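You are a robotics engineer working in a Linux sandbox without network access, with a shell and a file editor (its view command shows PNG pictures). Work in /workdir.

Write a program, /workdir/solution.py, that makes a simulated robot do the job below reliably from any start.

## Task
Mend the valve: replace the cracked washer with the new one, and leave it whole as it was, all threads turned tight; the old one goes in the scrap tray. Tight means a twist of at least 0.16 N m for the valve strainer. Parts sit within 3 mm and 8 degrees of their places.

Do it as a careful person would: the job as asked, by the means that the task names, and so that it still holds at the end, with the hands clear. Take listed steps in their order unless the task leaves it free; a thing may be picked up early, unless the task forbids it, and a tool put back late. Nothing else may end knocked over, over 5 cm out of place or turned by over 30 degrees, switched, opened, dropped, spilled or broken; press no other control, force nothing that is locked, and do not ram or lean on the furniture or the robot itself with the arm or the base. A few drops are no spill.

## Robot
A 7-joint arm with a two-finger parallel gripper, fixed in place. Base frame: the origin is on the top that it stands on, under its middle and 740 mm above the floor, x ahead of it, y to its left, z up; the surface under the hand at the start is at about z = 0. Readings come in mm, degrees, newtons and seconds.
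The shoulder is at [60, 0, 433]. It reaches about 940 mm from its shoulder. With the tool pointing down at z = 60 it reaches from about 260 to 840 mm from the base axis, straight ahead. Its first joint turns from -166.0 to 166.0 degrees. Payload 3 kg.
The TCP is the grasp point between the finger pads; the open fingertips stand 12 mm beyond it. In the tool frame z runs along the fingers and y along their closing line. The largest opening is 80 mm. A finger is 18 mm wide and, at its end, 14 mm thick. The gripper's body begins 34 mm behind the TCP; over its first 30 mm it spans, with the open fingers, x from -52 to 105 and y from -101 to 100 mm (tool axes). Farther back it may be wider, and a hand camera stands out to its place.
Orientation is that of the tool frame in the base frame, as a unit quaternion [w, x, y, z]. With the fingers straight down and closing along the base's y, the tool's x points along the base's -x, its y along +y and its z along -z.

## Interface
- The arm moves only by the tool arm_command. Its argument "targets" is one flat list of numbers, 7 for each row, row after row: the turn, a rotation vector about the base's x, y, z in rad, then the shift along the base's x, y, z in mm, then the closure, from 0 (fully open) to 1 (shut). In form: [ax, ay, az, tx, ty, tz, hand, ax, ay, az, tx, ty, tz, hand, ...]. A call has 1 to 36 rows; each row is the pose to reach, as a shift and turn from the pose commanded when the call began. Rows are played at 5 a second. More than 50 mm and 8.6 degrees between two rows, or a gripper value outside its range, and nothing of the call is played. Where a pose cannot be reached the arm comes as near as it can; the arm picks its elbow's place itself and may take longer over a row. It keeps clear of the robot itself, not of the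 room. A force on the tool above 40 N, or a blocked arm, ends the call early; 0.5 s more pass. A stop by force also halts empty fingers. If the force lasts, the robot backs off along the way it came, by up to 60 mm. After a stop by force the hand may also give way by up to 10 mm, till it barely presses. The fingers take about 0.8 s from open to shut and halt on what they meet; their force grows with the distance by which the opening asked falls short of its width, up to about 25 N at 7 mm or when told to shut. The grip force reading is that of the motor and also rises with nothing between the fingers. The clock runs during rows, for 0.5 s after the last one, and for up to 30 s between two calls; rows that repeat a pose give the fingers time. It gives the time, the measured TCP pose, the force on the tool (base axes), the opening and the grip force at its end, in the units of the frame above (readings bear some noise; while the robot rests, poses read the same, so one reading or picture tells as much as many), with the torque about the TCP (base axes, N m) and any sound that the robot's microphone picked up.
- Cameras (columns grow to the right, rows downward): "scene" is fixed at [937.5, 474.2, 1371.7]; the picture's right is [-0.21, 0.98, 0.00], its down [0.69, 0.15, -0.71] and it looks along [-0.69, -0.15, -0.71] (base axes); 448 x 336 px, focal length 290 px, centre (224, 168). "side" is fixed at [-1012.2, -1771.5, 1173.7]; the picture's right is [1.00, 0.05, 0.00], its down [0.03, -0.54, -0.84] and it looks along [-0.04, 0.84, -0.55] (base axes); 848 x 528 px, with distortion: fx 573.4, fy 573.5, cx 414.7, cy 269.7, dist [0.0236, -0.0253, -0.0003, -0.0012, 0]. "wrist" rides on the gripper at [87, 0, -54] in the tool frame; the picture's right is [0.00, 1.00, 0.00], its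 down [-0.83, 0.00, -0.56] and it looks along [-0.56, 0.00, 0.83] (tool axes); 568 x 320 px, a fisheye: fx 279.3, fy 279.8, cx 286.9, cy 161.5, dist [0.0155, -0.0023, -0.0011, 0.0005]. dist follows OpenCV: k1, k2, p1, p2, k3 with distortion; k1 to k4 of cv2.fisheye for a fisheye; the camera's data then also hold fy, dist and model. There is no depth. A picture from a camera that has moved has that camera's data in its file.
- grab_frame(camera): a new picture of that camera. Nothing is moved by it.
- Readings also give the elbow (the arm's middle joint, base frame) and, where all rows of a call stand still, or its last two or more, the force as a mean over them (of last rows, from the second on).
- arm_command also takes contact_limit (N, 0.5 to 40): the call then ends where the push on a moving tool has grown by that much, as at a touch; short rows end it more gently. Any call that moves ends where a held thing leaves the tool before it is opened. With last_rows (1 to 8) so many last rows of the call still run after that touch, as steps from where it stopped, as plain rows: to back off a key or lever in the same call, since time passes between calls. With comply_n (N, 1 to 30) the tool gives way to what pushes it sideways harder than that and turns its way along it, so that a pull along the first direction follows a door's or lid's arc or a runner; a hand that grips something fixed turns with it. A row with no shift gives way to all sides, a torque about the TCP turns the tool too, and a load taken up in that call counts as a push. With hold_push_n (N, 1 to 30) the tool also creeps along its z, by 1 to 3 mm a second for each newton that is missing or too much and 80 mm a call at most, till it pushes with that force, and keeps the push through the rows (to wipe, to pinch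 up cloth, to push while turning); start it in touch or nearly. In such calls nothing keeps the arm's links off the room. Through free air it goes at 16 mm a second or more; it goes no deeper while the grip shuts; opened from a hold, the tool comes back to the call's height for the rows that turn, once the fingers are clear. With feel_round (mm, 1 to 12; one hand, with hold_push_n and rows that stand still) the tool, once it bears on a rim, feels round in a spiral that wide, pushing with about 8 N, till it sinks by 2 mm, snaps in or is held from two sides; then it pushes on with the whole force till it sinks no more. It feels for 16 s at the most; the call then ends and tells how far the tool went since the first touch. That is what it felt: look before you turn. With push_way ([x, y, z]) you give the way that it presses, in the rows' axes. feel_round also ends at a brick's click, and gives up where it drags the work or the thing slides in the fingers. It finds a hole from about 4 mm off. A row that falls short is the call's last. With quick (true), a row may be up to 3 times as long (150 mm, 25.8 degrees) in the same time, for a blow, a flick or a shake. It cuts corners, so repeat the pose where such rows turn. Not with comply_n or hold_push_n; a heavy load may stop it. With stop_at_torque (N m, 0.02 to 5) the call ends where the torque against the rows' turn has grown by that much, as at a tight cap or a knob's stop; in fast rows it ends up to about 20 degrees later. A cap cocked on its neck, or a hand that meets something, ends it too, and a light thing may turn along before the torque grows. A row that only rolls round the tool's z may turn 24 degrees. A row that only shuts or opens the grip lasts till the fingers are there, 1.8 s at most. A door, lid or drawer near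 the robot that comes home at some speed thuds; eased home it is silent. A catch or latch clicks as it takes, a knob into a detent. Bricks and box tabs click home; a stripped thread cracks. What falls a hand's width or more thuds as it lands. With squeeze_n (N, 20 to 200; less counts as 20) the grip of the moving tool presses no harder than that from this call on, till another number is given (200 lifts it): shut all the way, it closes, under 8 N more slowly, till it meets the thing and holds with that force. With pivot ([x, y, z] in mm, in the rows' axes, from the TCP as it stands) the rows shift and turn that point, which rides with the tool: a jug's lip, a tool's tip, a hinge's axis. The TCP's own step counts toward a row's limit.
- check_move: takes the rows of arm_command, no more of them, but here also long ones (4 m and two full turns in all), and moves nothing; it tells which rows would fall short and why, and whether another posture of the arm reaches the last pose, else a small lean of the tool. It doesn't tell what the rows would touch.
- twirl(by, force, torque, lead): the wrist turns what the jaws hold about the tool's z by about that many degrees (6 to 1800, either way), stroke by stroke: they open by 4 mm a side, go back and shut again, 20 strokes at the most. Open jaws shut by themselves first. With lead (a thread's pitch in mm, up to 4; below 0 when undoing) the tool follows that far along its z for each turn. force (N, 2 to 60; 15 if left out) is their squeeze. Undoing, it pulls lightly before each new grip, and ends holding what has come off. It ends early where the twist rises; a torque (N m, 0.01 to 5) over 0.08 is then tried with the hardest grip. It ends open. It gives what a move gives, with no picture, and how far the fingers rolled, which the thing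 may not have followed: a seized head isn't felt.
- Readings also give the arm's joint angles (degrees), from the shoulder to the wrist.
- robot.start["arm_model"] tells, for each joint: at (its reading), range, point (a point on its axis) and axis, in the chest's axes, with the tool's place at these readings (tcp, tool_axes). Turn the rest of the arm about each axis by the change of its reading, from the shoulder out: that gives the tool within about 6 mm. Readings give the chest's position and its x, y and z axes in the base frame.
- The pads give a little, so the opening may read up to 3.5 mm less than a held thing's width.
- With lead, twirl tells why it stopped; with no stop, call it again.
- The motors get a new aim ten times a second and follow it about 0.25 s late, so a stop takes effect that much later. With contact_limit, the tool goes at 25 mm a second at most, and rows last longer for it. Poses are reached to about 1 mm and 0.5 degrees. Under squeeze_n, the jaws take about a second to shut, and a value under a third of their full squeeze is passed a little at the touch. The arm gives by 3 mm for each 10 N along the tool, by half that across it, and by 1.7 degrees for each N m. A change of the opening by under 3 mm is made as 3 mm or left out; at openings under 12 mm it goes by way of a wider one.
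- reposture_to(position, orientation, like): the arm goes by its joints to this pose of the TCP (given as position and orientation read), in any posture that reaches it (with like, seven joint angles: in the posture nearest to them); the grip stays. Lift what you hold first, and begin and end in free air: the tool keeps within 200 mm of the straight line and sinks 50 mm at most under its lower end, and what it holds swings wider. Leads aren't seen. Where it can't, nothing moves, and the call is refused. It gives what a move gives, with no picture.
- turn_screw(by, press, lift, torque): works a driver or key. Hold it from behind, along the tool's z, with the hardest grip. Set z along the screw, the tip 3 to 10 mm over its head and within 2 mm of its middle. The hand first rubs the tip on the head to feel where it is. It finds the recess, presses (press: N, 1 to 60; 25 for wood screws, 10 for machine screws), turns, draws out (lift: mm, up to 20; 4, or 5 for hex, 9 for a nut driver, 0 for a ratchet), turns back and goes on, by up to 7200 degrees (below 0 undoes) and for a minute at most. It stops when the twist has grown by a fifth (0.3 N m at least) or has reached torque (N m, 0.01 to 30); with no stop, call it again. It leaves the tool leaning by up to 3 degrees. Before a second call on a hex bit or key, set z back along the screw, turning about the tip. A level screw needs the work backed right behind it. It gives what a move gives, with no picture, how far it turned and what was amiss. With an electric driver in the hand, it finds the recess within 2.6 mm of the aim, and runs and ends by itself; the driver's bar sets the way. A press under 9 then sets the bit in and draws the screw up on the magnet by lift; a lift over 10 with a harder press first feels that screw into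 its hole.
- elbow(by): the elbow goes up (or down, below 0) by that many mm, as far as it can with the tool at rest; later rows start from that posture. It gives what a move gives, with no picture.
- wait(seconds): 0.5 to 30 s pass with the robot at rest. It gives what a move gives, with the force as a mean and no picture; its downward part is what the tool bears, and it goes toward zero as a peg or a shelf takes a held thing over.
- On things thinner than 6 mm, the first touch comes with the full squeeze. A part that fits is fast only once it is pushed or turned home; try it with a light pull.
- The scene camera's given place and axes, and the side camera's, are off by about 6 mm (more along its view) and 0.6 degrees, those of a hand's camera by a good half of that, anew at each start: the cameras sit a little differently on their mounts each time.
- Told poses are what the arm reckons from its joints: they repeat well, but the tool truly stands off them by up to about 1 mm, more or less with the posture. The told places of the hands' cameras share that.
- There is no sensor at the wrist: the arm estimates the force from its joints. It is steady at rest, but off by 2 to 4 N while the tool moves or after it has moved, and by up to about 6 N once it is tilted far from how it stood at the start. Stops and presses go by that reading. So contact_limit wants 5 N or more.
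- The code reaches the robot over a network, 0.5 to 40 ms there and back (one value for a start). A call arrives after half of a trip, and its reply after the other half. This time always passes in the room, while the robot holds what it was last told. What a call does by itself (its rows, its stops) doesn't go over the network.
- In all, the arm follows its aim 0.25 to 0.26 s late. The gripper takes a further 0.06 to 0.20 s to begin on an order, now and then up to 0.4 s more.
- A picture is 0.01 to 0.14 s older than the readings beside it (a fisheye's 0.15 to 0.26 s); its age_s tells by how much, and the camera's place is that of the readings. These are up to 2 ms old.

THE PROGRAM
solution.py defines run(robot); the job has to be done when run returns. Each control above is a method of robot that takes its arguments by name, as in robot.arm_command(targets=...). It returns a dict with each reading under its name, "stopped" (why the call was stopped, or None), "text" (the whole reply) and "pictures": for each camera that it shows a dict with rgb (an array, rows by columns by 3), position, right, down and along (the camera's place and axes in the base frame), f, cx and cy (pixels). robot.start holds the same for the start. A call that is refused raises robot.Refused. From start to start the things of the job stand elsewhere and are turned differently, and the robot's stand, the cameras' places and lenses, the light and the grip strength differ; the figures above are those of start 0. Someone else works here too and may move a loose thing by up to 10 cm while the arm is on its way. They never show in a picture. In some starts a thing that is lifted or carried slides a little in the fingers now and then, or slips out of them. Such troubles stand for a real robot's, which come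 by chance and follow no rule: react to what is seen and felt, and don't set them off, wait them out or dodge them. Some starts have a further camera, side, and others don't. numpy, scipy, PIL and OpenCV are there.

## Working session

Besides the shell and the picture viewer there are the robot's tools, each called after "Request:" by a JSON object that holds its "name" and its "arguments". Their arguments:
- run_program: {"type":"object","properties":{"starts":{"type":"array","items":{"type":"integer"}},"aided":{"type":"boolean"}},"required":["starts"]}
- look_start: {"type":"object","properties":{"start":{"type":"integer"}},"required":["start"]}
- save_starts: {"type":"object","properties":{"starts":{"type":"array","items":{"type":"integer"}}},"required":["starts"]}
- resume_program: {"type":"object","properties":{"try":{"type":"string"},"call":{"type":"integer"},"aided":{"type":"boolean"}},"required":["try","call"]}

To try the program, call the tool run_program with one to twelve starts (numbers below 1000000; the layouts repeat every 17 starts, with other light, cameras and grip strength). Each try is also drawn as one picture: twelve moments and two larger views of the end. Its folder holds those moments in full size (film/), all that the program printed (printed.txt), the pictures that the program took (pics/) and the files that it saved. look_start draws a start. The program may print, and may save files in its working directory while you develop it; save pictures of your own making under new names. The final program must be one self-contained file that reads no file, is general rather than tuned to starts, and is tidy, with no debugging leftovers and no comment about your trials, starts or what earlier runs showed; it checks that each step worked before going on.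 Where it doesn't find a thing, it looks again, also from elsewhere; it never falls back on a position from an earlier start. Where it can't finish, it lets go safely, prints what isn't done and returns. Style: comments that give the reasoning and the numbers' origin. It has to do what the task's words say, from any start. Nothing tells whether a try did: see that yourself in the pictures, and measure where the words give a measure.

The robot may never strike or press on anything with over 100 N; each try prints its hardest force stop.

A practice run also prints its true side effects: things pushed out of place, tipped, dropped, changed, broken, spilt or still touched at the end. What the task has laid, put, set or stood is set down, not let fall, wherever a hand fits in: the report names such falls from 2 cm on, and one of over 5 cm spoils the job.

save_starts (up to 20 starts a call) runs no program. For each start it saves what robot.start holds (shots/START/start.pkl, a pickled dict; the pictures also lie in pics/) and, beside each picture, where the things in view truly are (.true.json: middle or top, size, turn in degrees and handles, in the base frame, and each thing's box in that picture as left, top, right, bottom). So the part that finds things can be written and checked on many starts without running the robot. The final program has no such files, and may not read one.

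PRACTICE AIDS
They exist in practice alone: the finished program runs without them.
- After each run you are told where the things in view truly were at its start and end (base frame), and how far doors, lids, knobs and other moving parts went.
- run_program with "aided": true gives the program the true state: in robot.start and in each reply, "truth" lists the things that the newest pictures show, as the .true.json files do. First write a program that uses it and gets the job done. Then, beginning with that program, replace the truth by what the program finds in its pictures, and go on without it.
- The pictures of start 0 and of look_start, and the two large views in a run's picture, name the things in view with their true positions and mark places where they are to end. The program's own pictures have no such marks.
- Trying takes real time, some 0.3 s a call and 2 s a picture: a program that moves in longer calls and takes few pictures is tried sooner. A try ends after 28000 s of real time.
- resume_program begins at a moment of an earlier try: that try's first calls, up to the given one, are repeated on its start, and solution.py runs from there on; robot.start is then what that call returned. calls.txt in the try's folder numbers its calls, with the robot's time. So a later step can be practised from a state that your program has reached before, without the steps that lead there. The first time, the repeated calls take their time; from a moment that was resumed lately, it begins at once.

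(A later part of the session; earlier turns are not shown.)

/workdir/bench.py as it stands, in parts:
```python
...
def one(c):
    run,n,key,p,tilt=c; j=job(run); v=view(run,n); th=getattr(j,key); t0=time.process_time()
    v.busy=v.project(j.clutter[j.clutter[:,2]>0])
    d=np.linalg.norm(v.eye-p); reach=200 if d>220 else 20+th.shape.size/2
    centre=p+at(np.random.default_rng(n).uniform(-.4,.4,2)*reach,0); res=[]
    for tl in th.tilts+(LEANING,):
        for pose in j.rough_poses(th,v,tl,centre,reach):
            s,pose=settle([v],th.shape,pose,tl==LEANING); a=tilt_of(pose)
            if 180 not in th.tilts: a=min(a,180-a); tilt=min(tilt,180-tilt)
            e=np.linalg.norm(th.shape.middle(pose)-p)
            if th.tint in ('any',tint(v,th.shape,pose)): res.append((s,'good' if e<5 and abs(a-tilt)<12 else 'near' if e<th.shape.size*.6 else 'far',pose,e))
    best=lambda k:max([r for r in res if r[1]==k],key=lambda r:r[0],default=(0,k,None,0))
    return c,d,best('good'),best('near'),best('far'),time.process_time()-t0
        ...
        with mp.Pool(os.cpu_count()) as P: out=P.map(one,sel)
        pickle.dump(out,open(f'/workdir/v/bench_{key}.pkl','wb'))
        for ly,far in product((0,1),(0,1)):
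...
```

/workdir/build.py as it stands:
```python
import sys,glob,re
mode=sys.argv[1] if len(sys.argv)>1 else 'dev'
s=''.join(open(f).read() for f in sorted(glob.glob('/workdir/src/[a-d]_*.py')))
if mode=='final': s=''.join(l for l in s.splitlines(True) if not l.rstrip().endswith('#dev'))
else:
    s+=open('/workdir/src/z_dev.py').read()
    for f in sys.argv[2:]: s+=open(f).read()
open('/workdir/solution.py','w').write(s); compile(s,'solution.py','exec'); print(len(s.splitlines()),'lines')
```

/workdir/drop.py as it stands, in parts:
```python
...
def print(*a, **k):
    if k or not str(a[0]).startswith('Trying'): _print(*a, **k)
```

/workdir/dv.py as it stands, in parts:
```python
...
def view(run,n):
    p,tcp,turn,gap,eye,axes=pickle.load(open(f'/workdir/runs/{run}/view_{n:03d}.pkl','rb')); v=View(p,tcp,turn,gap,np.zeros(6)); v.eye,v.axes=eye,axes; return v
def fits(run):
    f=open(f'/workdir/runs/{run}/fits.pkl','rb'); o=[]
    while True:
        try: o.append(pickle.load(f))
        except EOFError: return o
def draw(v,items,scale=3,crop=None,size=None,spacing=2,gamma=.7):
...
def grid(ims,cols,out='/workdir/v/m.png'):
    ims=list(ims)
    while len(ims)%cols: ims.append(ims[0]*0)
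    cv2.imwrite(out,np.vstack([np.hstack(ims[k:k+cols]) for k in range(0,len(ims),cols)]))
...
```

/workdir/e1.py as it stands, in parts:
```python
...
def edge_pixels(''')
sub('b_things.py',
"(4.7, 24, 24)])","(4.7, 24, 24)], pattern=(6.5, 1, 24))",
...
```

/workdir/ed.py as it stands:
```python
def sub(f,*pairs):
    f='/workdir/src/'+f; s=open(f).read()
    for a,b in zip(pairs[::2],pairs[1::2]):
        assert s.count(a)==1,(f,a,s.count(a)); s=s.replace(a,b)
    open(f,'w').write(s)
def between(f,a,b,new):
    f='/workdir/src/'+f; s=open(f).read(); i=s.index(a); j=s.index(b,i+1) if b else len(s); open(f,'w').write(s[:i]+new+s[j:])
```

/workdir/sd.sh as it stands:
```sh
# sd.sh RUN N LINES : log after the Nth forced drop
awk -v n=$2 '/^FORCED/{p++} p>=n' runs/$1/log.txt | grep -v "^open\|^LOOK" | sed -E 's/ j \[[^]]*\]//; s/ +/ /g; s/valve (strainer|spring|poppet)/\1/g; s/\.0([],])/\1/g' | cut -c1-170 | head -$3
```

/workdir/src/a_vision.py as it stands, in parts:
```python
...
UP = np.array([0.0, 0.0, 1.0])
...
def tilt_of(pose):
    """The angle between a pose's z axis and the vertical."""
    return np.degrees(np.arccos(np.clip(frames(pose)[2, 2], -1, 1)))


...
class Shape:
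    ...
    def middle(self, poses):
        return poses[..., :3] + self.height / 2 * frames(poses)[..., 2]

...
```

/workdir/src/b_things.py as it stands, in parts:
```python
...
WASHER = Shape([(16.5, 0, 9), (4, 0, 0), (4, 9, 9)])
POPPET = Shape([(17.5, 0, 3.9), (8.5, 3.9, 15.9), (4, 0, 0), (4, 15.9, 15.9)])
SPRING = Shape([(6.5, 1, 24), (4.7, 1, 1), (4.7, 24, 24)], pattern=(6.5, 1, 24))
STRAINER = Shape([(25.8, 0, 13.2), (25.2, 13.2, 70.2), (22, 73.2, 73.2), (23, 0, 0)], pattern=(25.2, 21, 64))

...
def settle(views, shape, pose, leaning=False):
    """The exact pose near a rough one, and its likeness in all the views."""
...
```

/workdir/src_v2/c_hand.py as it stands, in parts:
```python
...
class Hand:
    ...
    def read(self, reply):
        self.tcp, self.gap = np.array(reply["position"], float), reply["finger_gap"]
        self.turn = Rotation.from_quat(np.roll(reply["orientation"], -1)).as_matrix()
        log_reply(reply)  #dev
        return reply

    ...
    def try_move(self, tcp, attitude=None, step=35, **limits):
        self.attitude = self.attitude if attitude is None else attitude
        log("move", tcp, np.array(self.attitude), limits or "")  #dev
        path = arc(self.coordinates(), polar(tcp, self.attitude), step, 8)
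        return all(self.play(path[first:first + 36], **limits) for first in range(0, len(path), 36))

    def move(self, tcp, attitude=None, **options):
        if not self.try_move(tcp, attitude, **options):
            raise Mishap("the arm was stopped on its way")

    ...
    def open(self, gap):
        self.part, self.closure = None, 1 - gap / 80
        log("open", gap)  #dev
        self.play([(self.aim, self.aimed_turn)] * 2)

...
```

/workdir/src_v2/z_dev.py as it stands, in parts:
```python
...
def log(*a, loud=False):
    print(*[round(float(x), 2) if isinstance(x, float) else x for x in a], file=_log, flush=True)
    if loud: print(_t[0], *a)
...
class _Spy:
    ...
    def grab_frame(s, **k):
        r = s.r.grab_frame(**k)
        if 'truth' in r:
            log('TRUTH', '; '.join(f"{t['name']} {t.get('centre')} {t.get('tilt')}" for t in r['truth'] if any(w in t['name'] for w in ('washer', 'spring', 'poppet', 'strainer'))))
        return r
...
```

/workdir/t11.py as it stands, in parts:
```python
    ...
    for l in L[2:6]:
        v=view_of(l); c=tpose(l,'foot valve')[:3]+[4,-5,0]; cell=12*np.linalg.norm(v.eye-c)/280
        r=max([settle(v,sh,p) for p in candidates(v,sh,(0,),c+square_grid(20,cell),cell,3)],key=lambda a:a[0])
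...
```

View /workdir/v/m.png

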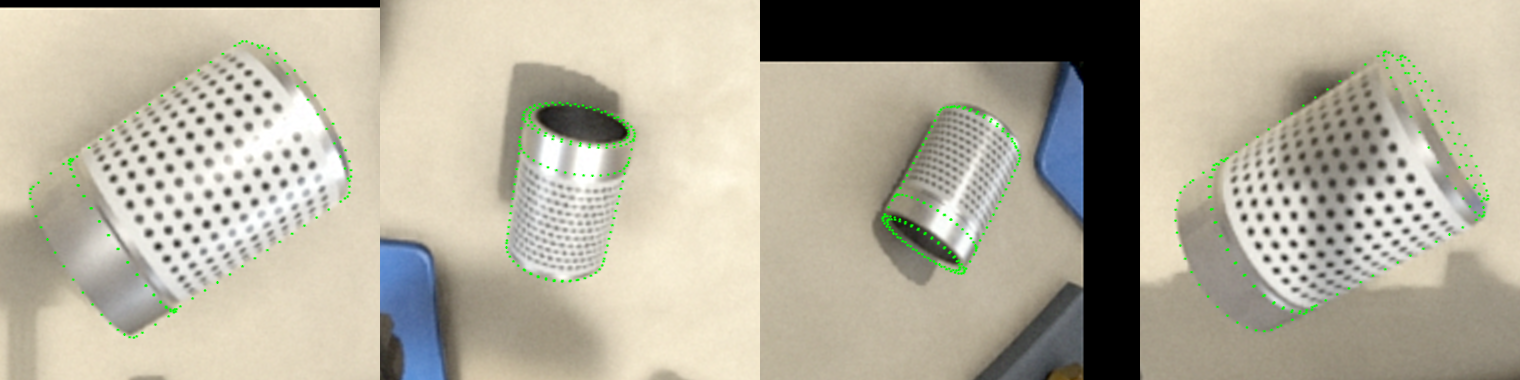

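```bash
cd /workdir && python - <<'E'
from ed import *
sub('b_things.py',"(23, 0, 0)], pattern=(25.2, 21, 64))","(21.5, 0, 0)], pattern=(25.2, 18.5, 65))")
E
sed -i "s/e=np.linalg.norm(th.shape.middle(pose)-p)/e=np.linalg.norm((th.shape.middle(pose)-p)*(1,1,.4))/" bench.py; time python bench.py strainer spring
```

```text
strainer stand near 10 wins 9 found 10 good [0.   0.42 0.53] near [0.36 0.43] far [0.16 0.26 0.29] err [1.14 1.76] cpu 4.4
strainer stand far  30 wins 30 found 30 good [0.44 0.51 0.6 ] near [0.47 0.6 ] far [0.27 0.35 0.38] err [2.81 4.65] cpu 10.07
strainer lying near 15 wins 14 found 15 good [0.   0.58 0.61] near [0.49 0.49] far [0. 0. 0.] err [1.18 1.71] cpu 3.84
strainer lying far  25 wins 15 found 25 good [0.   0.11 0.49] near [0.44 0.48] far [0.22 0.31 0.34] err [1.24 4.91] cpu 13.65
spring stand near 22 wins 16 found 21 good [0.  0.5 0.6] near [0.57 0.67] far [0.   0.34 0.57] err [2.3  3.62] cpu 1.02
spring stand far  18 wins 10 found 18 good [0.49 0.5  0.55] near [0.56 0.62] far [0.34 0.47 0.52] err [2.93 4.18] cpu 9.84
spring lying near 18 wins 18 found 18 good [0.42 0.44 0.51] near [0.39 0.56] far [0.   0.37 0.39] err [1.77 3.24] cpu 0.85
spring lying far  18 wins 12 found 15 good [0.   0.   0.49] near [0.44 0.55] far [0.41 0.54 0.62] err [2.05 4.98] cpu 5.86
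real	9m19.895s
user	16m39.822s
sys	1m9.039s
```

```bash
cd /workdir && cat > bshow.py <<'E'
from dv import *
ims=[]
for key in sys.argv[1:]:
    sh=dict(strainer=STRAINER,spring=SPRING,poppet=POPPET,old_washer=WASHER,new_washer=WASHER)[key]
    for c,d,g,nr,f,t in pickle.load(open(f'v/bench_{key}.pkl','rb')):
        if max(g[0],nr[0])<f[0] or d<220 and g[0]<nr[0]-.03:
            w=max(nr,f,key=lambda r:r[0]); print(c,round(d),round(g[0],2),w[1],round(w[0],2),sh.middle(w[2]),round(tilt_of(w[2])))
            ims.append(cv2.putText(draw(view(*c[:2]),[(sh,w[2])],1.5,size=(200,170),spacing=3),f'{c[0][-1]}:{c[1]}',(3,20),0,.6,(0,0,255),2))
grid(ims[:15],5)
E
python bshow.py strainer spring
```

```text
('016_start9', 69, 'strainer', array([423., 161.,  95.]), 0) 145 0 near 0.38 [432.86 171.76  61.92] 20
('016_start6', 13, 'strainer', array([ 313., -219.,   26.]), 90) 157 0 near 0.4 [ 315.69 -230.78   26.31] 89
('015_start2', 23, 'spring', array([272., 321.,  13.]), 0) 130 0.51 near 0.56 [274.22 322.78   6.5 ] 90
('015_start3', 25, 'spring', array([513., 350.,  13.]), 0) 206 0.53 far 0.57 [511.53 365.06   6.5 ] 90
('016_start8', 29, 'spring', array([407., 397.,  13.]), 0) 192 0.64 near 0.67 [398.16 401.21   6.5 ] 90
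('016_start9', 66, 'spring', array([424., 161., 113.]), 0) 131 0 near 0.46 [420.85 155.92 116.94] 18
('016_start9', 68, 'spring', array([424., 161., 113.]), 0) 165 0 near 0.16 [416.77 164.84 136.16] 20
('016_start7', 61, 'spring', array([ 137., -514.,    6.]), 90) 280 0 far 0.39 [ 199.94 -636.29   10.5 ] 90
('016_start7', 64, 'spring', array([ 137., -514.,    6.]), 90) 280 0 far 0.41 [ 202.45 -649.73    6.5 ] 90
('016_start7', 101, 'spring', array([ 137., -514.,    6.]), 90) 226 0.5 far 0.5 [ 136.2  -498.21   25.22] 90
```

View /workdir/v/m.png

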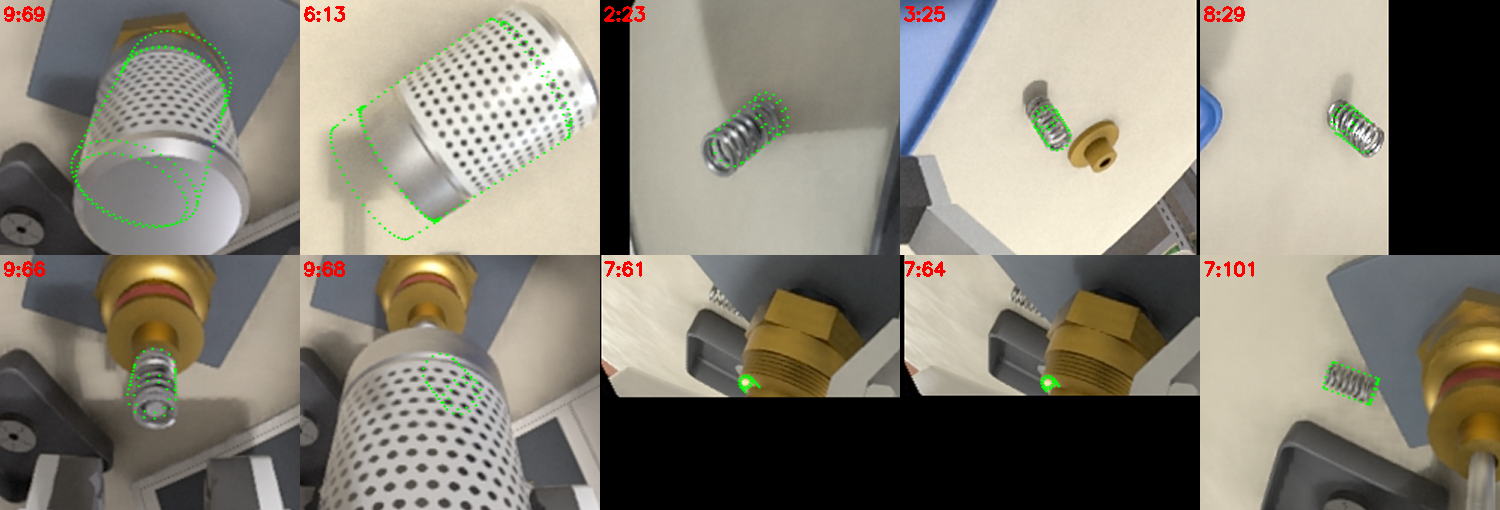

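```bash
cd /workdir && cat > t23.py <<'E'
from dv import *
for nm,sh in (('spring',SPRING),('strainer',STRAINER)):
  for onv in (1,0):
    o=[]
    for r in sorted(glob.glob('runs/01[2-9]*')):
        run=r[5:]
        for k,n,cy,box,po,sc in fits(run):
            if n==nm and tilt_of(po)<3 and sc>.42 and (po[2]>50)==onv and (onv or po[2]<2):
                v=view(run,k)
                if np.linalg.norm(v.eye-po[:3])<220: o.append(settle([v],sh,po)[0])
    print(nm,onv,np.sort(o))
E
python t23.py; sh sd.sh 016_start9 1 200 | grep -v "^FIT.*valve\|^TRUTH" | awk '/^plan/{p++} p>=3' | head -48 | cut -c1-140
```

```text
plan 0.02 0.02 [415.26 160.2 118.88] [30 0 0] 62.0 0
 t 180.9 p [414.9, 159.4, 160] F [2.9, -1.3, -0.9] Tz 0.0 gap 62.5 
move [415.26 160.2 159.11] [30 0 0] 
 t 181.7 p [415.9, 160.7, 159.3] F [0.9, 0.3, 0.3] Tz 0.04 gap 62.5 
move [415.26 160.2 118.88] [30 0 0] {'contact_limit': 8}
 t 184.4 p [415.3, 159.9, 118.8] F [0.1, 0.8, 1.2] Tz 0.07 gap 62.5 
move [415.26 160.2 118.88] [-50 0 0] 
 t 187.1 p [415.5, 160, 118.9] F [0.7, -1.6, -0.2] Tz 0.0 gap 62.5 
 t 188.5 p [415.5, 160.2, 118.9] F [0.6, -1.5, -0.1] Tz 0.01 gap 51.5 
move [415.26 160.2 120.05] [160 0 0] 
 t 194.4 p [416, 160.1, 117.8] F [0.9, -0.8, -2.4] Tz -0.5 gap 51.4 
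move [415.26 160.2 132.05] [160 0 0] {'contact_limit': 8}
 t 196.1 p [415.1, 160.3, 131.9] F [0.4, -1.3, -3.6] Tz 0.02 gap 51.4 
move [415.26 160.2 195.17] [160 0 0] {'contact_limit': 10}
 t 199.3 p [415.2, 159.9, 194.8] F [0.6, -0.5, -4] Tz 0.05 gap 51.5 
plan 0.0 0.0 [550.55 10.55 55.02] [30. -0.04 0. ] 63.5 0
move [415.26 160.2 200.86] [160 0 0] 
 t 200.1 p [415.1, 160.4, 201] F [0.2, -0.3, -2.3] Tz -0.12 gap 51.5 
move [550.55 10.55 200.86] [30. -0.04 0. ] 
 t 204.6 p [550.6, 10.8, 200.7] F [-0.7, 0.2, 0] Tz 0.08 gap 51.5 
move [550.55 10.55 83.02] [30. -0.04 0. ] 
 t 206.0 p [550.4, 10.9, 83] F [1.4, 1.6, 0] Tz 0.13 gap 51.5 
 t 207.0 p [550.3, 10.8, 82.8] F [1.2, 0.8, -0.4] Tz 0.08 gap 51.5 
FIT 15 held strainer 0.12 [550.38 10.03 21.25] tilt 0.02 [ 0.16 -0.55 6.53] [0. 0.]
plan 0.0 0.0 [550.55 10.55 55.02] [30. -0.04 0. ] 63.5 0
move [550.55 10.55 70.02] [30. -0.04 0. ] 
 t 208.1 p [550.4, 10.7, 69.9] F [-0.1, -0.5, -0.3] Tz 0.03 gap 51.5 
move [550.55 10.55 54.52] [30. -0.04 0. ] {'contact_limit': 6}
 t 209.9 p [550.3, 10.3, 54.6] F [0.1, 0.4, 0.5] Tz 0.07 gap 51.5 
 t 211.0 p [550.3, 10.3, 54.6] F [0.2, 0.4, 1.1] Tz 0.08 gap 64.6 
move [550.55 10.55 89.52] [30. -0.04 0. ] 
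 t 212.1 p [549.9, 10.3, 89.4] F [0.2, -0.3, -0.1] Tz -0.03 gap 64.6 
===== strainer park
plan 0.0 0.0 [550.15 10.16 117.78] [30 0 0] 64.6 0
move [550.15 10.16 117.78] [30 0 0] 
 t 213.0 p [549.5, 10.1, 118.1] F [0.8, -0.3, -2.8] Tz 0.05 gap 64.6 
 t 214.0 p [549.6, 10.2, 117.8] F [0.7, -0.1, -2.5] Tz 0.08 gap 64.6 
FIT 16 strainer 0.52 [544.61 6.13 -0.05] tilt 0.15 ['grey'] mid [544.7 6.1 36.5] OK
plan 1.0 1.0 [544.68 6.06 118.15] [-20 0 0] 64.6 0
move [550.04 10.16 160. ] [30 0 0] 
 t 217.6 p [550.1, 10.4, 160.1] F [0.4, -0.6, -0.1] Tz 0.07 gap 64.6 
move [544.68 6.06 160. ] [-20 0 0] 
 t 219.5 p [544.6, 5.8, 160] F [2, -0.5, -0.1] Tz 0.03 gap 64.6 
move [544.68 6.06 118.15] [-20 0 0] 
 t 220.5 p [544.9, 6.2, 117.8] F [1, 0.1, 0.7] Tz 0.1 gap 64.6 
 t 221.5 p [544.6, 6.2, 117.7] F [1.1, -0.6, -0.2] Tz 0.04 gap 64.6 
FIT 17 strainer 0.5 [544.57 6.24 -0.17] tilt 0.07 ['grey', 'grey'] mid [544.6 6.2 36.4] OK
===== spring parkTraceback (most recent call last):
  File "/workdir/t23.py", line 7, in <module>
    for k,n,cy,box,po,sc in fits(run):
                            ~~~~^^^^^
  File "/workdir/dv.py", line 7, in fits
    f=open(f'/workdir/runs/{run}/fits.pkl','rb'); o=[]
FileNotFoundError: [Errno 2] No such file or directory: '/workdir/runs/014_start0/fits.pkl'
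```

```bash
cd /workdir && sed -i "s#runs/01\[2-9\]\*#runs/01[2356]*#" t23.py && python t23.py; sh sd.sh 016_start9 1 12 | cut -c1-140; grep -B8 -m1 FORCED runs/016_start9/log.txt | cut -c1-150; grep -n "18[0-9]\.[0-9]" runs/016_start9/calls.txt | cut -c1-120 | head; head -3 runs/016_start9/calls.txt | cut -c1-200
```

```text
spring 1 [0.49 0.55 0.56 0.56 0.56 0.56 0.57 0.58 0.59 0.62 0.62 0.62 0.62 0.62 0.63 0.63 0.65 0.65 0.66 0.67 0.67 0.67 0.68 0.7 ]
spring 0 [0.45 0.47 0.5  0.51 0.51 0.53 0.53 0.54 0.54 0.55 0.55 0.56 0.57 0.57 0.58 0.61 0.61 0.62 0.64 0.67]
strainer 1 [0.53 0.55 0.59 0.59 0.6  0.6  0.6  0.61 0.61 0.62 0.62 0.63 0.63 0.64 0.64 0.64 0.65 0.66 0.67 0.68 0.7  0.7  0.71 0.71]
strainer 0 [0.47 0.48 0.49 0.5  0.5  0.5  0.51 0.51 0.51 0.51 0.51 0.52 0.52 0.52 0.52 0.53 0.54 0.56 0.57 0.59 0.59]
FORCED DROP strainer [422.81 155.13 201.13] row 0 of 20 valve off 9.37
 t 160.4 p [438.1, 144, 201.3] F [-0.1, 1.2, 0.4] Tz 0.03 gap 60 ['forced']
MISHAP the strainer isn't in the fingers
 t 161.6 p [438.1, 143.9, 201.3] F [-0.5, 0.6, 0.2] Tz 0.02 gap 72.5 
move [438.1 144. 211.3] [140.62 -0.09 0.13] 
 t 162.3 p [437.7, 144.1, 210.9] F [-0.7, 0.1, -0.6] Tz -0.07 gap 72.5 
===== strainer park
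plan 1.4 1.4 [438.58 143.8 136.9 ] [100 0 0] 72.5 0
move [438.58 143.8 211.3 ] [100 0 0] 
 t 164.2 p [438.9, 143.7, 211.2] F [-1, -0.7, -0.9] Tz 0.09 gap 72.5 
move [438.58 143.8 136.9 ] [100 0 0] 
 t 165.3 p [438.6, 143.7, 136.9] F [0.9, -0.2, 1.6] Tz 0.05 gap 72.5 
move [414.99 160.31 132.02] [160   0   0] {'contact_limit': 8}
   t 155.3 p [415.1, 160.4, 132.4] F [0.9, -0.2, -1.2] Tz -0.02 gap 51.4 j [ 126  -46 -117  148  -82   40 -105] 
move [414.99 160.31 194.8 ] [160   0   0] {'contact_limit': 10}
   t 158.4 p [414.6, 159.7, 195.2] F [-0.1, -0.8, -1.3] Tz 0.02 gap 51.5 j [ 114  -41 -101  152  -70   44 -113] 
plan 0.0 0.0 [550.79  10.69  55.18] [30.   -0.16  0.  ] 63.5 0
move [414.99 160.31 201.13] [160   0   0] 
   t 159.3 p [414.5, 159.9, 201.7] F [1.1, 0.0, -0.4] Tz 0.05 gap 51.5 j [ 112  -41  -99  152  -68   44 -114] 
move [550.79  10.69 201.13] [30.   -0.16  0.  ] 
FORCED DROP strainer [422.81 155.13 201.13] row 0 of 20 valve off 9.37
92:92 180.9 s arm_command
93:93 181.7 s arm_command
94:94 184.4 s arm_command
95:95 187.1 s arm_command
96:96 188.5 s arm_command
1 1.0 s arm_command
2 2.1 s arm_command
3 4.4 s arm_command
```

```bash
cd /workdir && cat > x1.py <<'E'
def run(robot):
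    h = Hand(robot); h.closure = 1-62/80
    def p(tag):
        r = robot.wait(seconds=.5); print(tag, r['position'], r['ft_force'], r['torque'], r['finger_gap'])
    def tr():
        for t in robot.grab_frame(camera='wrist')['truth']:
            if t['name'] in ('valve', 'valve strainer', 'valve body'): print({k: v for k, v in t.items() if k in ('name','centre','yaw','tilt','turn')})
    tr()
    h.move(h.aim, (-50, 0, 0)); h.open(0); p('grip'); s = h.aim
    ok = h.try_move(s + 12 * UP, step=2, contact_limit=8); p(f'pull {ok}'); tr()
    if ok: return
    h.move(s)
    for a in range(-30, 161, 20):
        ok = h.try_move(h.aim + 2 * 20 / 360 * UP, (a, 0, 0), stop_at_torque=.35); p(f'{a} {ok}')
        if a % 40 == 10: tr()
E
python build.py dev x1.py
```

```text
1327 lines
```

Request:
{"name": "resume_program", "arguments": {"try": "016_start9", "call": 94, "aided": true}}

```text
start 9: the program ran to its end; ended at 214 s after 33 calls; force stops 0; side effects: valve strainer is still touched; picture: runs/017_start9/film.png
truly, at the start (base frame, mm): foot valve middle [415.0, 161.0, 63.0], turned -3.0 degrees; new washer middle [253.0, 204.0, 9.0], turned -79.0 degrees; valve strainer middle [415.0, 161.0, 95.0], turned -3.0 degrees; scrap tray inside top [584.0, 207.0, 4.0], turned -5.0 degrees; foot valve leaflet middle [347.0, 406.0, 133.0], turned 0.0 degrees; yellow fish t-shirt middle [22.0, 426.0, 32.0], its own corners (two of the hem, then the upper outer ends) [[31.0, 408.0, 21.0], [37.0, 429.0, 1.0], [-38.0, 445.0, 1.0], [127.0, 450.0, 8.0]], the middle of its top edge [26.0, 488.0, 1.0], 19% lying open; valve parts dish middle [253.0, 204.0, 5.0], turned 11.0 degrees
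truly, at the end (base frame, mm): foot valve middle [415.0, 161.0, 63.0], turned -3.0 degrees; new washer middle [253.0, 204.0, 9.0], turned -79.0 degrees; valve strainer middle [416.0, 160.0, 102.0], turned 18.0 degrees; scrap tray inside top [584.0, 207.0, 4.0], turned -5.0 degrees; valve parts dish middle [253.0, 204.0, 5.0], turned 11.0 degrees; scrap tray middle [584.0, 207.0, 13.0], turned -5.0 degrees; foot valve leaflet middle [347.0, 406.0, 133.0], turned 0.0 degrees
{'name': 'valve strainer', 'centre': [415.0, 161.0, 101.0], 'yaw': 179.0, 'tilt': 0}
grip [415.3, 160.4, 118.9] [0.4, -0.6, 0.0] [0.11, -0.03, 0.03] 51.5
pull False [415.3, 160.3, 118.9] [-0.1, -1.0, -0.4] [0.18, -0.15, 0.07] 51.5
{'name': 'valve strainer', 'centre': [415.0, 161.0, 101.0], 'yaw': 179.0, 'tilt': 0}
-30 True [415.1, 160.4, 118.9] [1.1, -0.3, 0.3] [-0.01, -0.09, -0.02] 51.5
{'name': 'valve strainer', 'centre': [415.0, 161.0, 101.0], 'yaw': -161.0, 'tilt': 0}
-10 True [415.1, 160.3, 118.9] [0.6, -0.3, 0.9] [0.0, -0.02, 0.08] 51.5
10 True [415.2, 160.5, 118.9] [0.7, -0.3, 0.0] [0.13, -0.05, -0.05] 51.5
{'name': 'valve strainer', 'centre': [415.0, 161.0, 101.0], 'yaw': -122.0, 'tilt': 0}
30 True [415.2, 160.4, 118.9] [0.1, 0.4, -0.1] [-0.05, -0.08, -0.01] 51.5
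50 True [415.1, 160.4, 119.0] [0.0, 0.6, 0.5] [-0.05, -0.11, 0.13] 51.5
{'name': 'valve strainer', 'centre': [415.0, 160.0, 101.0], 'yaw': -82.0, 'tilt': 0}
70 True [415.3, 160.3, 119.0] [-0.4, 2.0, -0.2] [0.13, -0.05, 0.04] 51.5
90 True [415.2, 160.6, 119.4] [1.0, -0.2, 0.8] [0.03, 0.05, -0.01] 51.5
{'name': 'valve strainer', 'centre': [416.0, 160.0, 101.0], 'yaw': -42.0, 'tilt': 0}
110 True [415.2, 160.5, 119.3] [0.0, 0.7, 0.8] [-0.09, -0.08, 0.02] 51.5
130 True [415.2, 160.4, 120.0] [0.2, -0.8, -0.7] [0.15, -0.13, 0.05] 51.5
{'name': 'valve strainer', 'centre': [416.0, 161.0, 102.0], 'yaw': -2.0, 'tilt': 0}
150 True [415.1, 160.3, 120.0] [0.5, -0.1, -2.1] [0.06, -0.09, 0.06] 51.5
```

```bash
cd /workdir && awk '/===== strainer park/{p=1} p' runs/016_start9/log.txt | grep "^   t" | sed -E 's/ +/ /g; s/\.0([],])/\1/g' | cut -c1-125 | awk '$2<200' | awk 'NR%2==1 || ($2>183)' | sed -E 's/ gap [0-9.]+//' | cut -c1-100; echo; grep "^   t" runs/017_start9/log.txt | sed -E 's/ +/ /g; s/.*(j \[[^]]*\]).*/\1/' | uniq | tr '\n' ' '
```

```text
 t 58.2 p [415.3, 160.5, 159.8] F [-0.1, 0, 0.7] Tz 0.05 j [ 140 -23 -127 152 -56 23 10] 
 t 62.7 p [415.3, 160.5, 159.8] F [0, 0.1, 0.7] Tz 0.05 j [ 140 -23 -127 152 -56 23 10] 
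 t 66.2 p [414.7, 160, 112.7] F [1, -0.3, 1.5] Tz 0.13 j [ 141 -37 -132 147 -78 28 24] 
 t 70.2 p [415.1, 160.5, 112.8] F [-0.3, 0, 0.6] Tz 0.05 j [ 141 -37 -131 147 -78 28 105] 
 t 77.3 p [415, 160.5, 113.9] F [0, 0, -0.2] Tz 0.0 j [ 130 -47 -122 146 -84 38 -104] 
 t 85.0 p [415.2, 160.4, 113.8] F [4.6, 1.2, -0.7] Tz 0.08 j [ 140 -37 -131 147 -78 28 104] 
 t 92.1 p [415, 160.6, 115.3] F [0.7, 0, -1.1] Tz 0.04 j [ 130 -47 -122 146 -84 38 -104] 
 t 99.4 p [414.8, 160.5, 115.2] F [0.2, -1.1, 0] Tz 0.08 j [ 140 -37 -131 147 -77 28 104] 
 t 106.5 p [415, 160.7, 116.3] F [1.6, -1.2, 0.1] Tz 0.06 j [ 129 -47 -121 146 -84 39 -104] 
 t 114.2 p [415, 160.7, 116.3] F [1.6, -0.4, 1.3] Tz 0.01 j [ 140 -37 -130 147 -77 28 104] 
 t 121.3 p [415.3, 160.8, 117.3] F [0, -0.1, -0.4] Tz 0.04 j [ 129 -47 -121 147 -84 39 -104] ["stopp
 t 123.2 p [415.2, 160.7, 118.3] F [-0.2, -0.2, -0.2] Tz 0.01 j [ 129 -47 -121 147 -84 39 -104] 
 t 130.4 p [415.1, 160.8, 118.1] F [0, -1, 0.8] Tz 0.04 j [ 139 -37 -129 147 -77 29 104] 
 t 137.5 p [415.3, 160.7, 119.2] F [0.9, -0.4, -2.2] Tz 0.02 j [ 128 -47 -120 147 -84 40 -104] ["sto
 t 139.6 p [415.3, 160.7, 119.2] F [0.8, -0.2, -1.7] Tz 0.05 j [ 128 -47 -120 147 -84 40 -104] 
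 t 147.4 p [415.4, 160.6, 119.2] F [3.3, 0.3, 0.1] Tz 0.04 j [ 138 -37 -129 147 -77 29 104] 
 t 155.3 p [415.1, 160.4, 132.4] F [0.9, -0.2, -1.2] Tz -0.02 j [ 126 -46 -117 148 -82 40 -105] 
 t 159.3 p [414.5, 159.9, 201.7] F [1.1, 0, -0.4] Tz 0.05 j [ 112 -41 -99 152 -68 44 -114] 
 t 161.6 p [438.1, 143.9, 201.3] F [-0.5, 0.6, 0.2] Tz 0.02 j [ 113 -39 -102 150 -65 42 -96] 
 t 164.2 p [438.9, 143.7, 211.2] F [-1, -0.7, -0.9] Tz 0.09 j [ 112 -31 -101 151 -57 37 -60] 
 t 166.3 p [438.5, 143.7, 137.2] F [0.9, -0.5, 1.5] Tz 0.07 j [ 132 -36 -124 147 -72 31 -50] 
 t 172.0 p [414.8, 159.4, 160.1] F [2.9, -1.4, -0.9] Tz 0.01 j [ 138 -24 -126 152 -58 23 11] 
 t 180.9 p [414.9, 159.4, 160] F [2.9, -1.3, -0.9] Tz 0.0 j [ 138 -24 -126 152 -58 23 11] 
 t 184.4 p [415.3, 159.9, 118.8] F [0.1, 0.8, 1.2] Tz 0.07 j [ 142 -35 -132 148 -75 27 23] 
 t 187.1 p [415.5, 160, 118.9] F [0.7, -1.6, -0.2] Tz 0.0 j [ 143 -34 -133 148 -74 25 103] 
 t 188.5 p [415.5, 160.2, 118.9] F [0.6, -1.5, -0.1] Tz 0.01 j [ 143 -34 -133 148 -74 26 102] 
 t 194.4 p [416, 160.1, 117.8] F [0.9, -0.8, -2.4] Tz -0.5 j [ 130 -46 -121 147 -84 38 -103] 
 t 196.1 p [415.1, 160.3, 131.9] F [0.4, -1.3, -3.6] Tz 0.02 j [ 127 -44 -118 148 -81 39 -106] 
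 t 199.3 p [415.2, 159.9, 194.8] F [0.6, -0.5, -4] Tz 0.05 j [ 114 -39 -102 152 -68 42 -114] 

j [ 142 -35 -132 148 -75 27 23] j [ 143 -34 -133 148 -74 26 103] j [ 140 -36 -130 147 -76 28 84] j [ 138 -37 -129 147 -77 29 64] j [ 137 -38 -128 147 -78 30 45] j [ 136 -40 -127 147 -79 31 25] j [ 134 -41 -125 147 -80 33 5] j [ 133 -42 -124 147 -81 34 -15] j [ 132 -43 -124 147 -81 35 -34] j [ 131 -44 -122 147 -82 36 -55] j [ 130 -45 -122 147 -82 37 -74] j [ 130 -45 -121 147 -83 38 -94] 
```

```bash
cd /workdir && python - <<'E'
s=open('x1.py').read()
s=s.replace("""    ok = h.try_move(s + 12 * UP, step=2, contact_limit=8); p(f'pull {ok}'); tr()
    if ok: return
    h.move(s)
""","").replace("range(-30, 161, 20)","range(-20, 161, 30)").replace("2 * 20 /","2 * 30 /").replace("if a % 40 == 10: tr()","tr()").replace("'valve body'","'foot valve'")
open('x1.py','w').write(s)
E
python build.py dev x1.py
```

```text
1324 lines
```

Request:
{"name": "resume_program", "arguments": {"try": "016_start9", "call": 94, "aided": true}}

```text
start 9: the program ran to its end; ended at 204 s after 25 calls; force stops 0; side effects: valve strainer is still touched; picture: runs/018_start9/film.png
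truly, at the start (base frame, mm): foot valve middle [415.0, 161.0, 63.0], turned -3.0 degrees; new washer middle [253.0, 204.0, 9.0], turned -79.0 degrees; valve strainer middle [415.0, 161.0, 95.0], turned -3.0 degrees; scrap tray inside top [584.0, 207.0, 4.0], turned -5.0 degrees; foot valve leaflet middle [347.0, 406.0, 133.0], turned 0.0 degrees; yellow fish t-shirt middle [22.0, 426.0, 32.0], its own corners (two of the hem, then the upper outer ends) [[31.0, 408.0, 21.0], [37.0, 429.0, 1.0], [-38.0, 445.0, 1.0], [127.0, 450.0, 8.0]], the middle of its top edge [26.0, 488.0, 1.0], 19% lying open; valve parts dish middle [253.0, 204.0, 5.0], turned 11.0 degrees
truly, at the end (base frame, mm): foot valve middle [415.0, 159.0, 63.0], turned 15.0 degrees; new washer middle [253.0, 204.0, 9.0], turned -79.0 degrees; valve strainer middle [415.0, 159.0, 101.0], turned -165.0 degrees; scrap tray inside top [584.0, 207.0, 4.0], turned -5.0 degrees; valve parts dish middle [253.0, 204.0, 5.0], turned 11.0 degrees; scrap tray middle [584.0, 207.0, 13.0], turned -5.0 degrees; foot valve leaflet middle [347.0, 406.0, 133.0], turned 0.0 degrees
{'name': 'foot valve', 'centre': [415.0, 161.0, 63.0], 'yaw': -3.0, 'tilt': 0}
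{'name': 'valve strainer', 'centre': [415.0, 161.0, 101.0], 'yaw': 179.0, 'tilt': 0}
grip [415.4, 160.3, 118.9] [0.3, -1.4, 0.0] [0.21, 0.02, 0.0] 51.5
-20 False [415.4, 160.4, 118.8] [0.4, -0.1, -0.9] [-0.02, -0.06, 0.08] 50.5
{'name': 'foot valve', 'centre': [415.0, 161.0, 63.0], 'yaw': -3.0, 'tilt': 0}
{'name': 'valve strainer', 'centre': [415.0, 161.0, 101.0], 'yaw': 176.0, 'tilt': 0}
10 False [415.7, 159.6, 118.5] [0.8, -1.9, 0.0] [0.01, -0.06, 0.0] 50.6
{'name': 'foot valve', 'centre': [415.0, 160.0, 63.0], 'yaw': 0.0, 'tilt': 0}
{'name': 'valve strainer', 'centre': [415.0, 160.0, 101.0], 'yaw': 180.0, 'tilt': 0}
40 False [415.3, 159.6, 118.0] [0.8, -0.9, 0.2] [-0.01, -0.1, -0.01] 51.2
{'name': 'foot valve', 'centre': [415.0, 160.0, 63.0], 'yaw': 6.0, 'tilt': 0}
{'name': 'valve strainer', 'centre': [415.0, 160.0, 101.0], 'yaw': -177.0, 'tilt': 0}
70 False [415.4, 159.2, 117.9] [1.0, -2.2, -0.7] [-0.02, 0.0, 0.0] 51.4
{'name': 'foot valve', 'centre': [415.0, 159.0, 63.0], 'yaw': 9.0, 'tilt': 0}
{'name': 'valve strainer', 'centre': [415.0, 159.0, 101.0], 'yaw': -170.0, 'tilt': 0}
100 False [415.4, 159.3, 117.6] [0.6, 0.7, 1.3] [-0.12, -0.04, 0.19] 51.6
{'name': 'foot valve', 'centre': [415.0, 159.0, 63.0], 'yaw': 12.0, 'tilt': 0}
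{'name': 'valve strainer', 'centre': [415.0, 159.0, 101.0], 'yaw': -167.0, 'tilt': 0}
130 False [415.4, 158.9, 117.4] [0.7, -1.4, -0.2] [-0.07, 0.02, -0.01] 51.8
{'name': 'foot valve', 'centre': [415.0, 159.0, 63.0], 'yaw': 14.0, 'tilt': 0}
{'name': 'valve strainer', 'centre': [415.0, 159.0, 101.0], 'yaw': -165.0, 'tilt': 0}
160 False [415.5, 158.9, 117.4] [1.0, -1.4, 1.5] [0.17, -0.1, 0.09] 51.6
{'name': 'foot valve', 'centre': [415.0, 159.0, 63.0], 'yaw': 15.0, 'tilt': 0}
{'name': 'valve strainer', 'centre': [415.0, 159.0, 101.0], 'yaw': -165.0, 'tilt': 0}
```

```bash
cd /workdir
cat > jr.py <<'E'
import sys,re,numpy as np,glob
for r in sorted(sum((glob.glob('runs/'+a+'*') for a in sys.argv[1:]),[])):
    try: t=open(r+'/log.txt').read()
    except: continue
    J=lambda t:np.array([list(map(int,m.split())) for m in re.findall(r' j \[([^]]*)\]',t)])
    a,b=t.split('=====',1) if '=====' in t else (t,t)
    print(r[5:],'start',J(a)[0],'after survey',J(a)[-1],'min',J(b).min(0),'max',J(b).max(0),'torque stops',len(re.findall('stopped in row.*torque',t)))
E
python jr.py 012 013 015 016; grep -m14 "^   t\|^move" runs/016_start9/log.txt | sed -E 's/ +/ /g; s/F \[.*gap//' | cut -c1-110;
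```

```text
012_start0 start [100   6  -5 133   1  42  94] after survey [110  27 -30 134  30  26 -51] min [  58    0  -36   89  -17  -10 -159] max [119  61  10 161  53  42  44] torque stops 0
012_start1 start [ 15 -16   2 146   1  50  17] after survey [ 60  28 -60 152  64  27 -75] min [ -17  -18  -71  117  -23    4 -209] max [ 61  51  -5 172 132  39  21] torque stops 1
013_start2 start [ 35  -4   2 131   0  53  37] after survey [ 77  24  -7 133   7  23 -35] min [  34    5  -20   93  -45  -15 -147] max [ 94  60  32 166  32  41  65] torque stops 0
013_start3 start [ 62   1   0 143   0  36  62] after survey [ 98  41 -65 144  71  39 -78] min [  46   24  -80   25   12   25 -209] max [131  87 -14 165 116  98  46] torque stops 0
013_start4 start [ 42   2   0 132   0  45  42] after survey [ 72  26 -42 142  44  25 -61] min [   0   -6  -61   93  -18  -16 -176] max [ 77  60  12 167 108  48  28] torque stops 1
013_start5 start [ 24  -6 -32 133  -4  53  -5] after survey [ 69  25 -36 140  38  24 -57] min [  15   -1  -44   99   -1  -26 -171] max [ 81  59  28 171 108  40  34] torque stops 0
015_start2 start [ 35  -4   2 131   0  53  37] after survey [ 76  24  -6 133   7  23 -35] min [  31    5  -20   93  -60  -15 -147] max [ 94  60  33 166  32  41  62] torque stops 0
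015_start3 start [ 62   1   0 143   0  36  62] after survey [ 98  41 -65 144  70  40 -78] min [  67   23 -108  102   35   20 -209] max [132  71 -34 165 118  54  35] torque stops 0
016_start6 start [ 14 -17 -43 148 -16  46 -16] after survey [ 43  39 -58 137  62  37 -72] min [  -5    5 -148  111    7    3 -198] max [114  55 -20 172  85  57  17] torque stops 0
016_start7 start [-98 -13  -1 145   0  48 -99] after survey [-68  18  -7 145   7  18 -35] min [-139  -13  -22   86  -96  -29 -181] max [-44  64  56 172  35  59  52] torque stops 0
016_start8 start [ 27   0   1 134   0  47  28] after survey [ 68  19 -31 148  32  18 -53] min [   9    2  -52  102  -54  -21 -162] max [ 94  56  14 172  59  69 101] torque stops 0
016_start9 start [ 60 -10   4 144   1  46  63] after survey [ 140  -23 -126  153  -56   22   10] min [  12  -74 -145   29 -105    8 -177] max [149  94 -12 172 124 111 105] torque stops 0
 t 0.0 p [259.5, 402.7, 343.6]  80.0 j [ 60 -10 4 144 1 46 63] 
 t 1.0 p [259.5, 402.7, 343.6]  80.0 j [ 60 -10 4 144 1 46 63] 
move [259.5 402.7 430. ] [-63.76 0. 0. ] 
 t 2.1 p [259.2, 402.1, 430.4]  80.0 j [ 59 -17 4 137 1 60 63] 
move [224.25 331.55 450. ] [ 0 12 0] 
 t 4.4 p [224.1, 331.8, 449.9]  80.0 j [ 69 -25 -5 139 -2 78 2] 
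 t 5.5 p [224.1, 331.9, 449.9]  80.0 j [ 69 -25 -5 139 -2 78 2] 
move [401.35 137.43 420. ] [-70 8 0] 
 t 12.9 p [401.4, 136.9, 420.3]  80.0 j [ 34 -30 -14 149 0 63 70] 
 t 13.9 p [401.2, 137.5, 420.2]  80.0 j [ 34 -30 -14 149 0 63 70] 
move [433.48 167.5 420. ] [-70 8 0] 
 t 14.9 p [433.3, 168.0, 420.4]  80.0 j [ 36 -22 -14 142 2 62 68] 
 t 15.9 p [433.1, 167.5, 420.3]  80.0 j [ 36 -22 -14 143 2 62 68] 
move [438.46 146.07 420. ] [50 8 0] 
```

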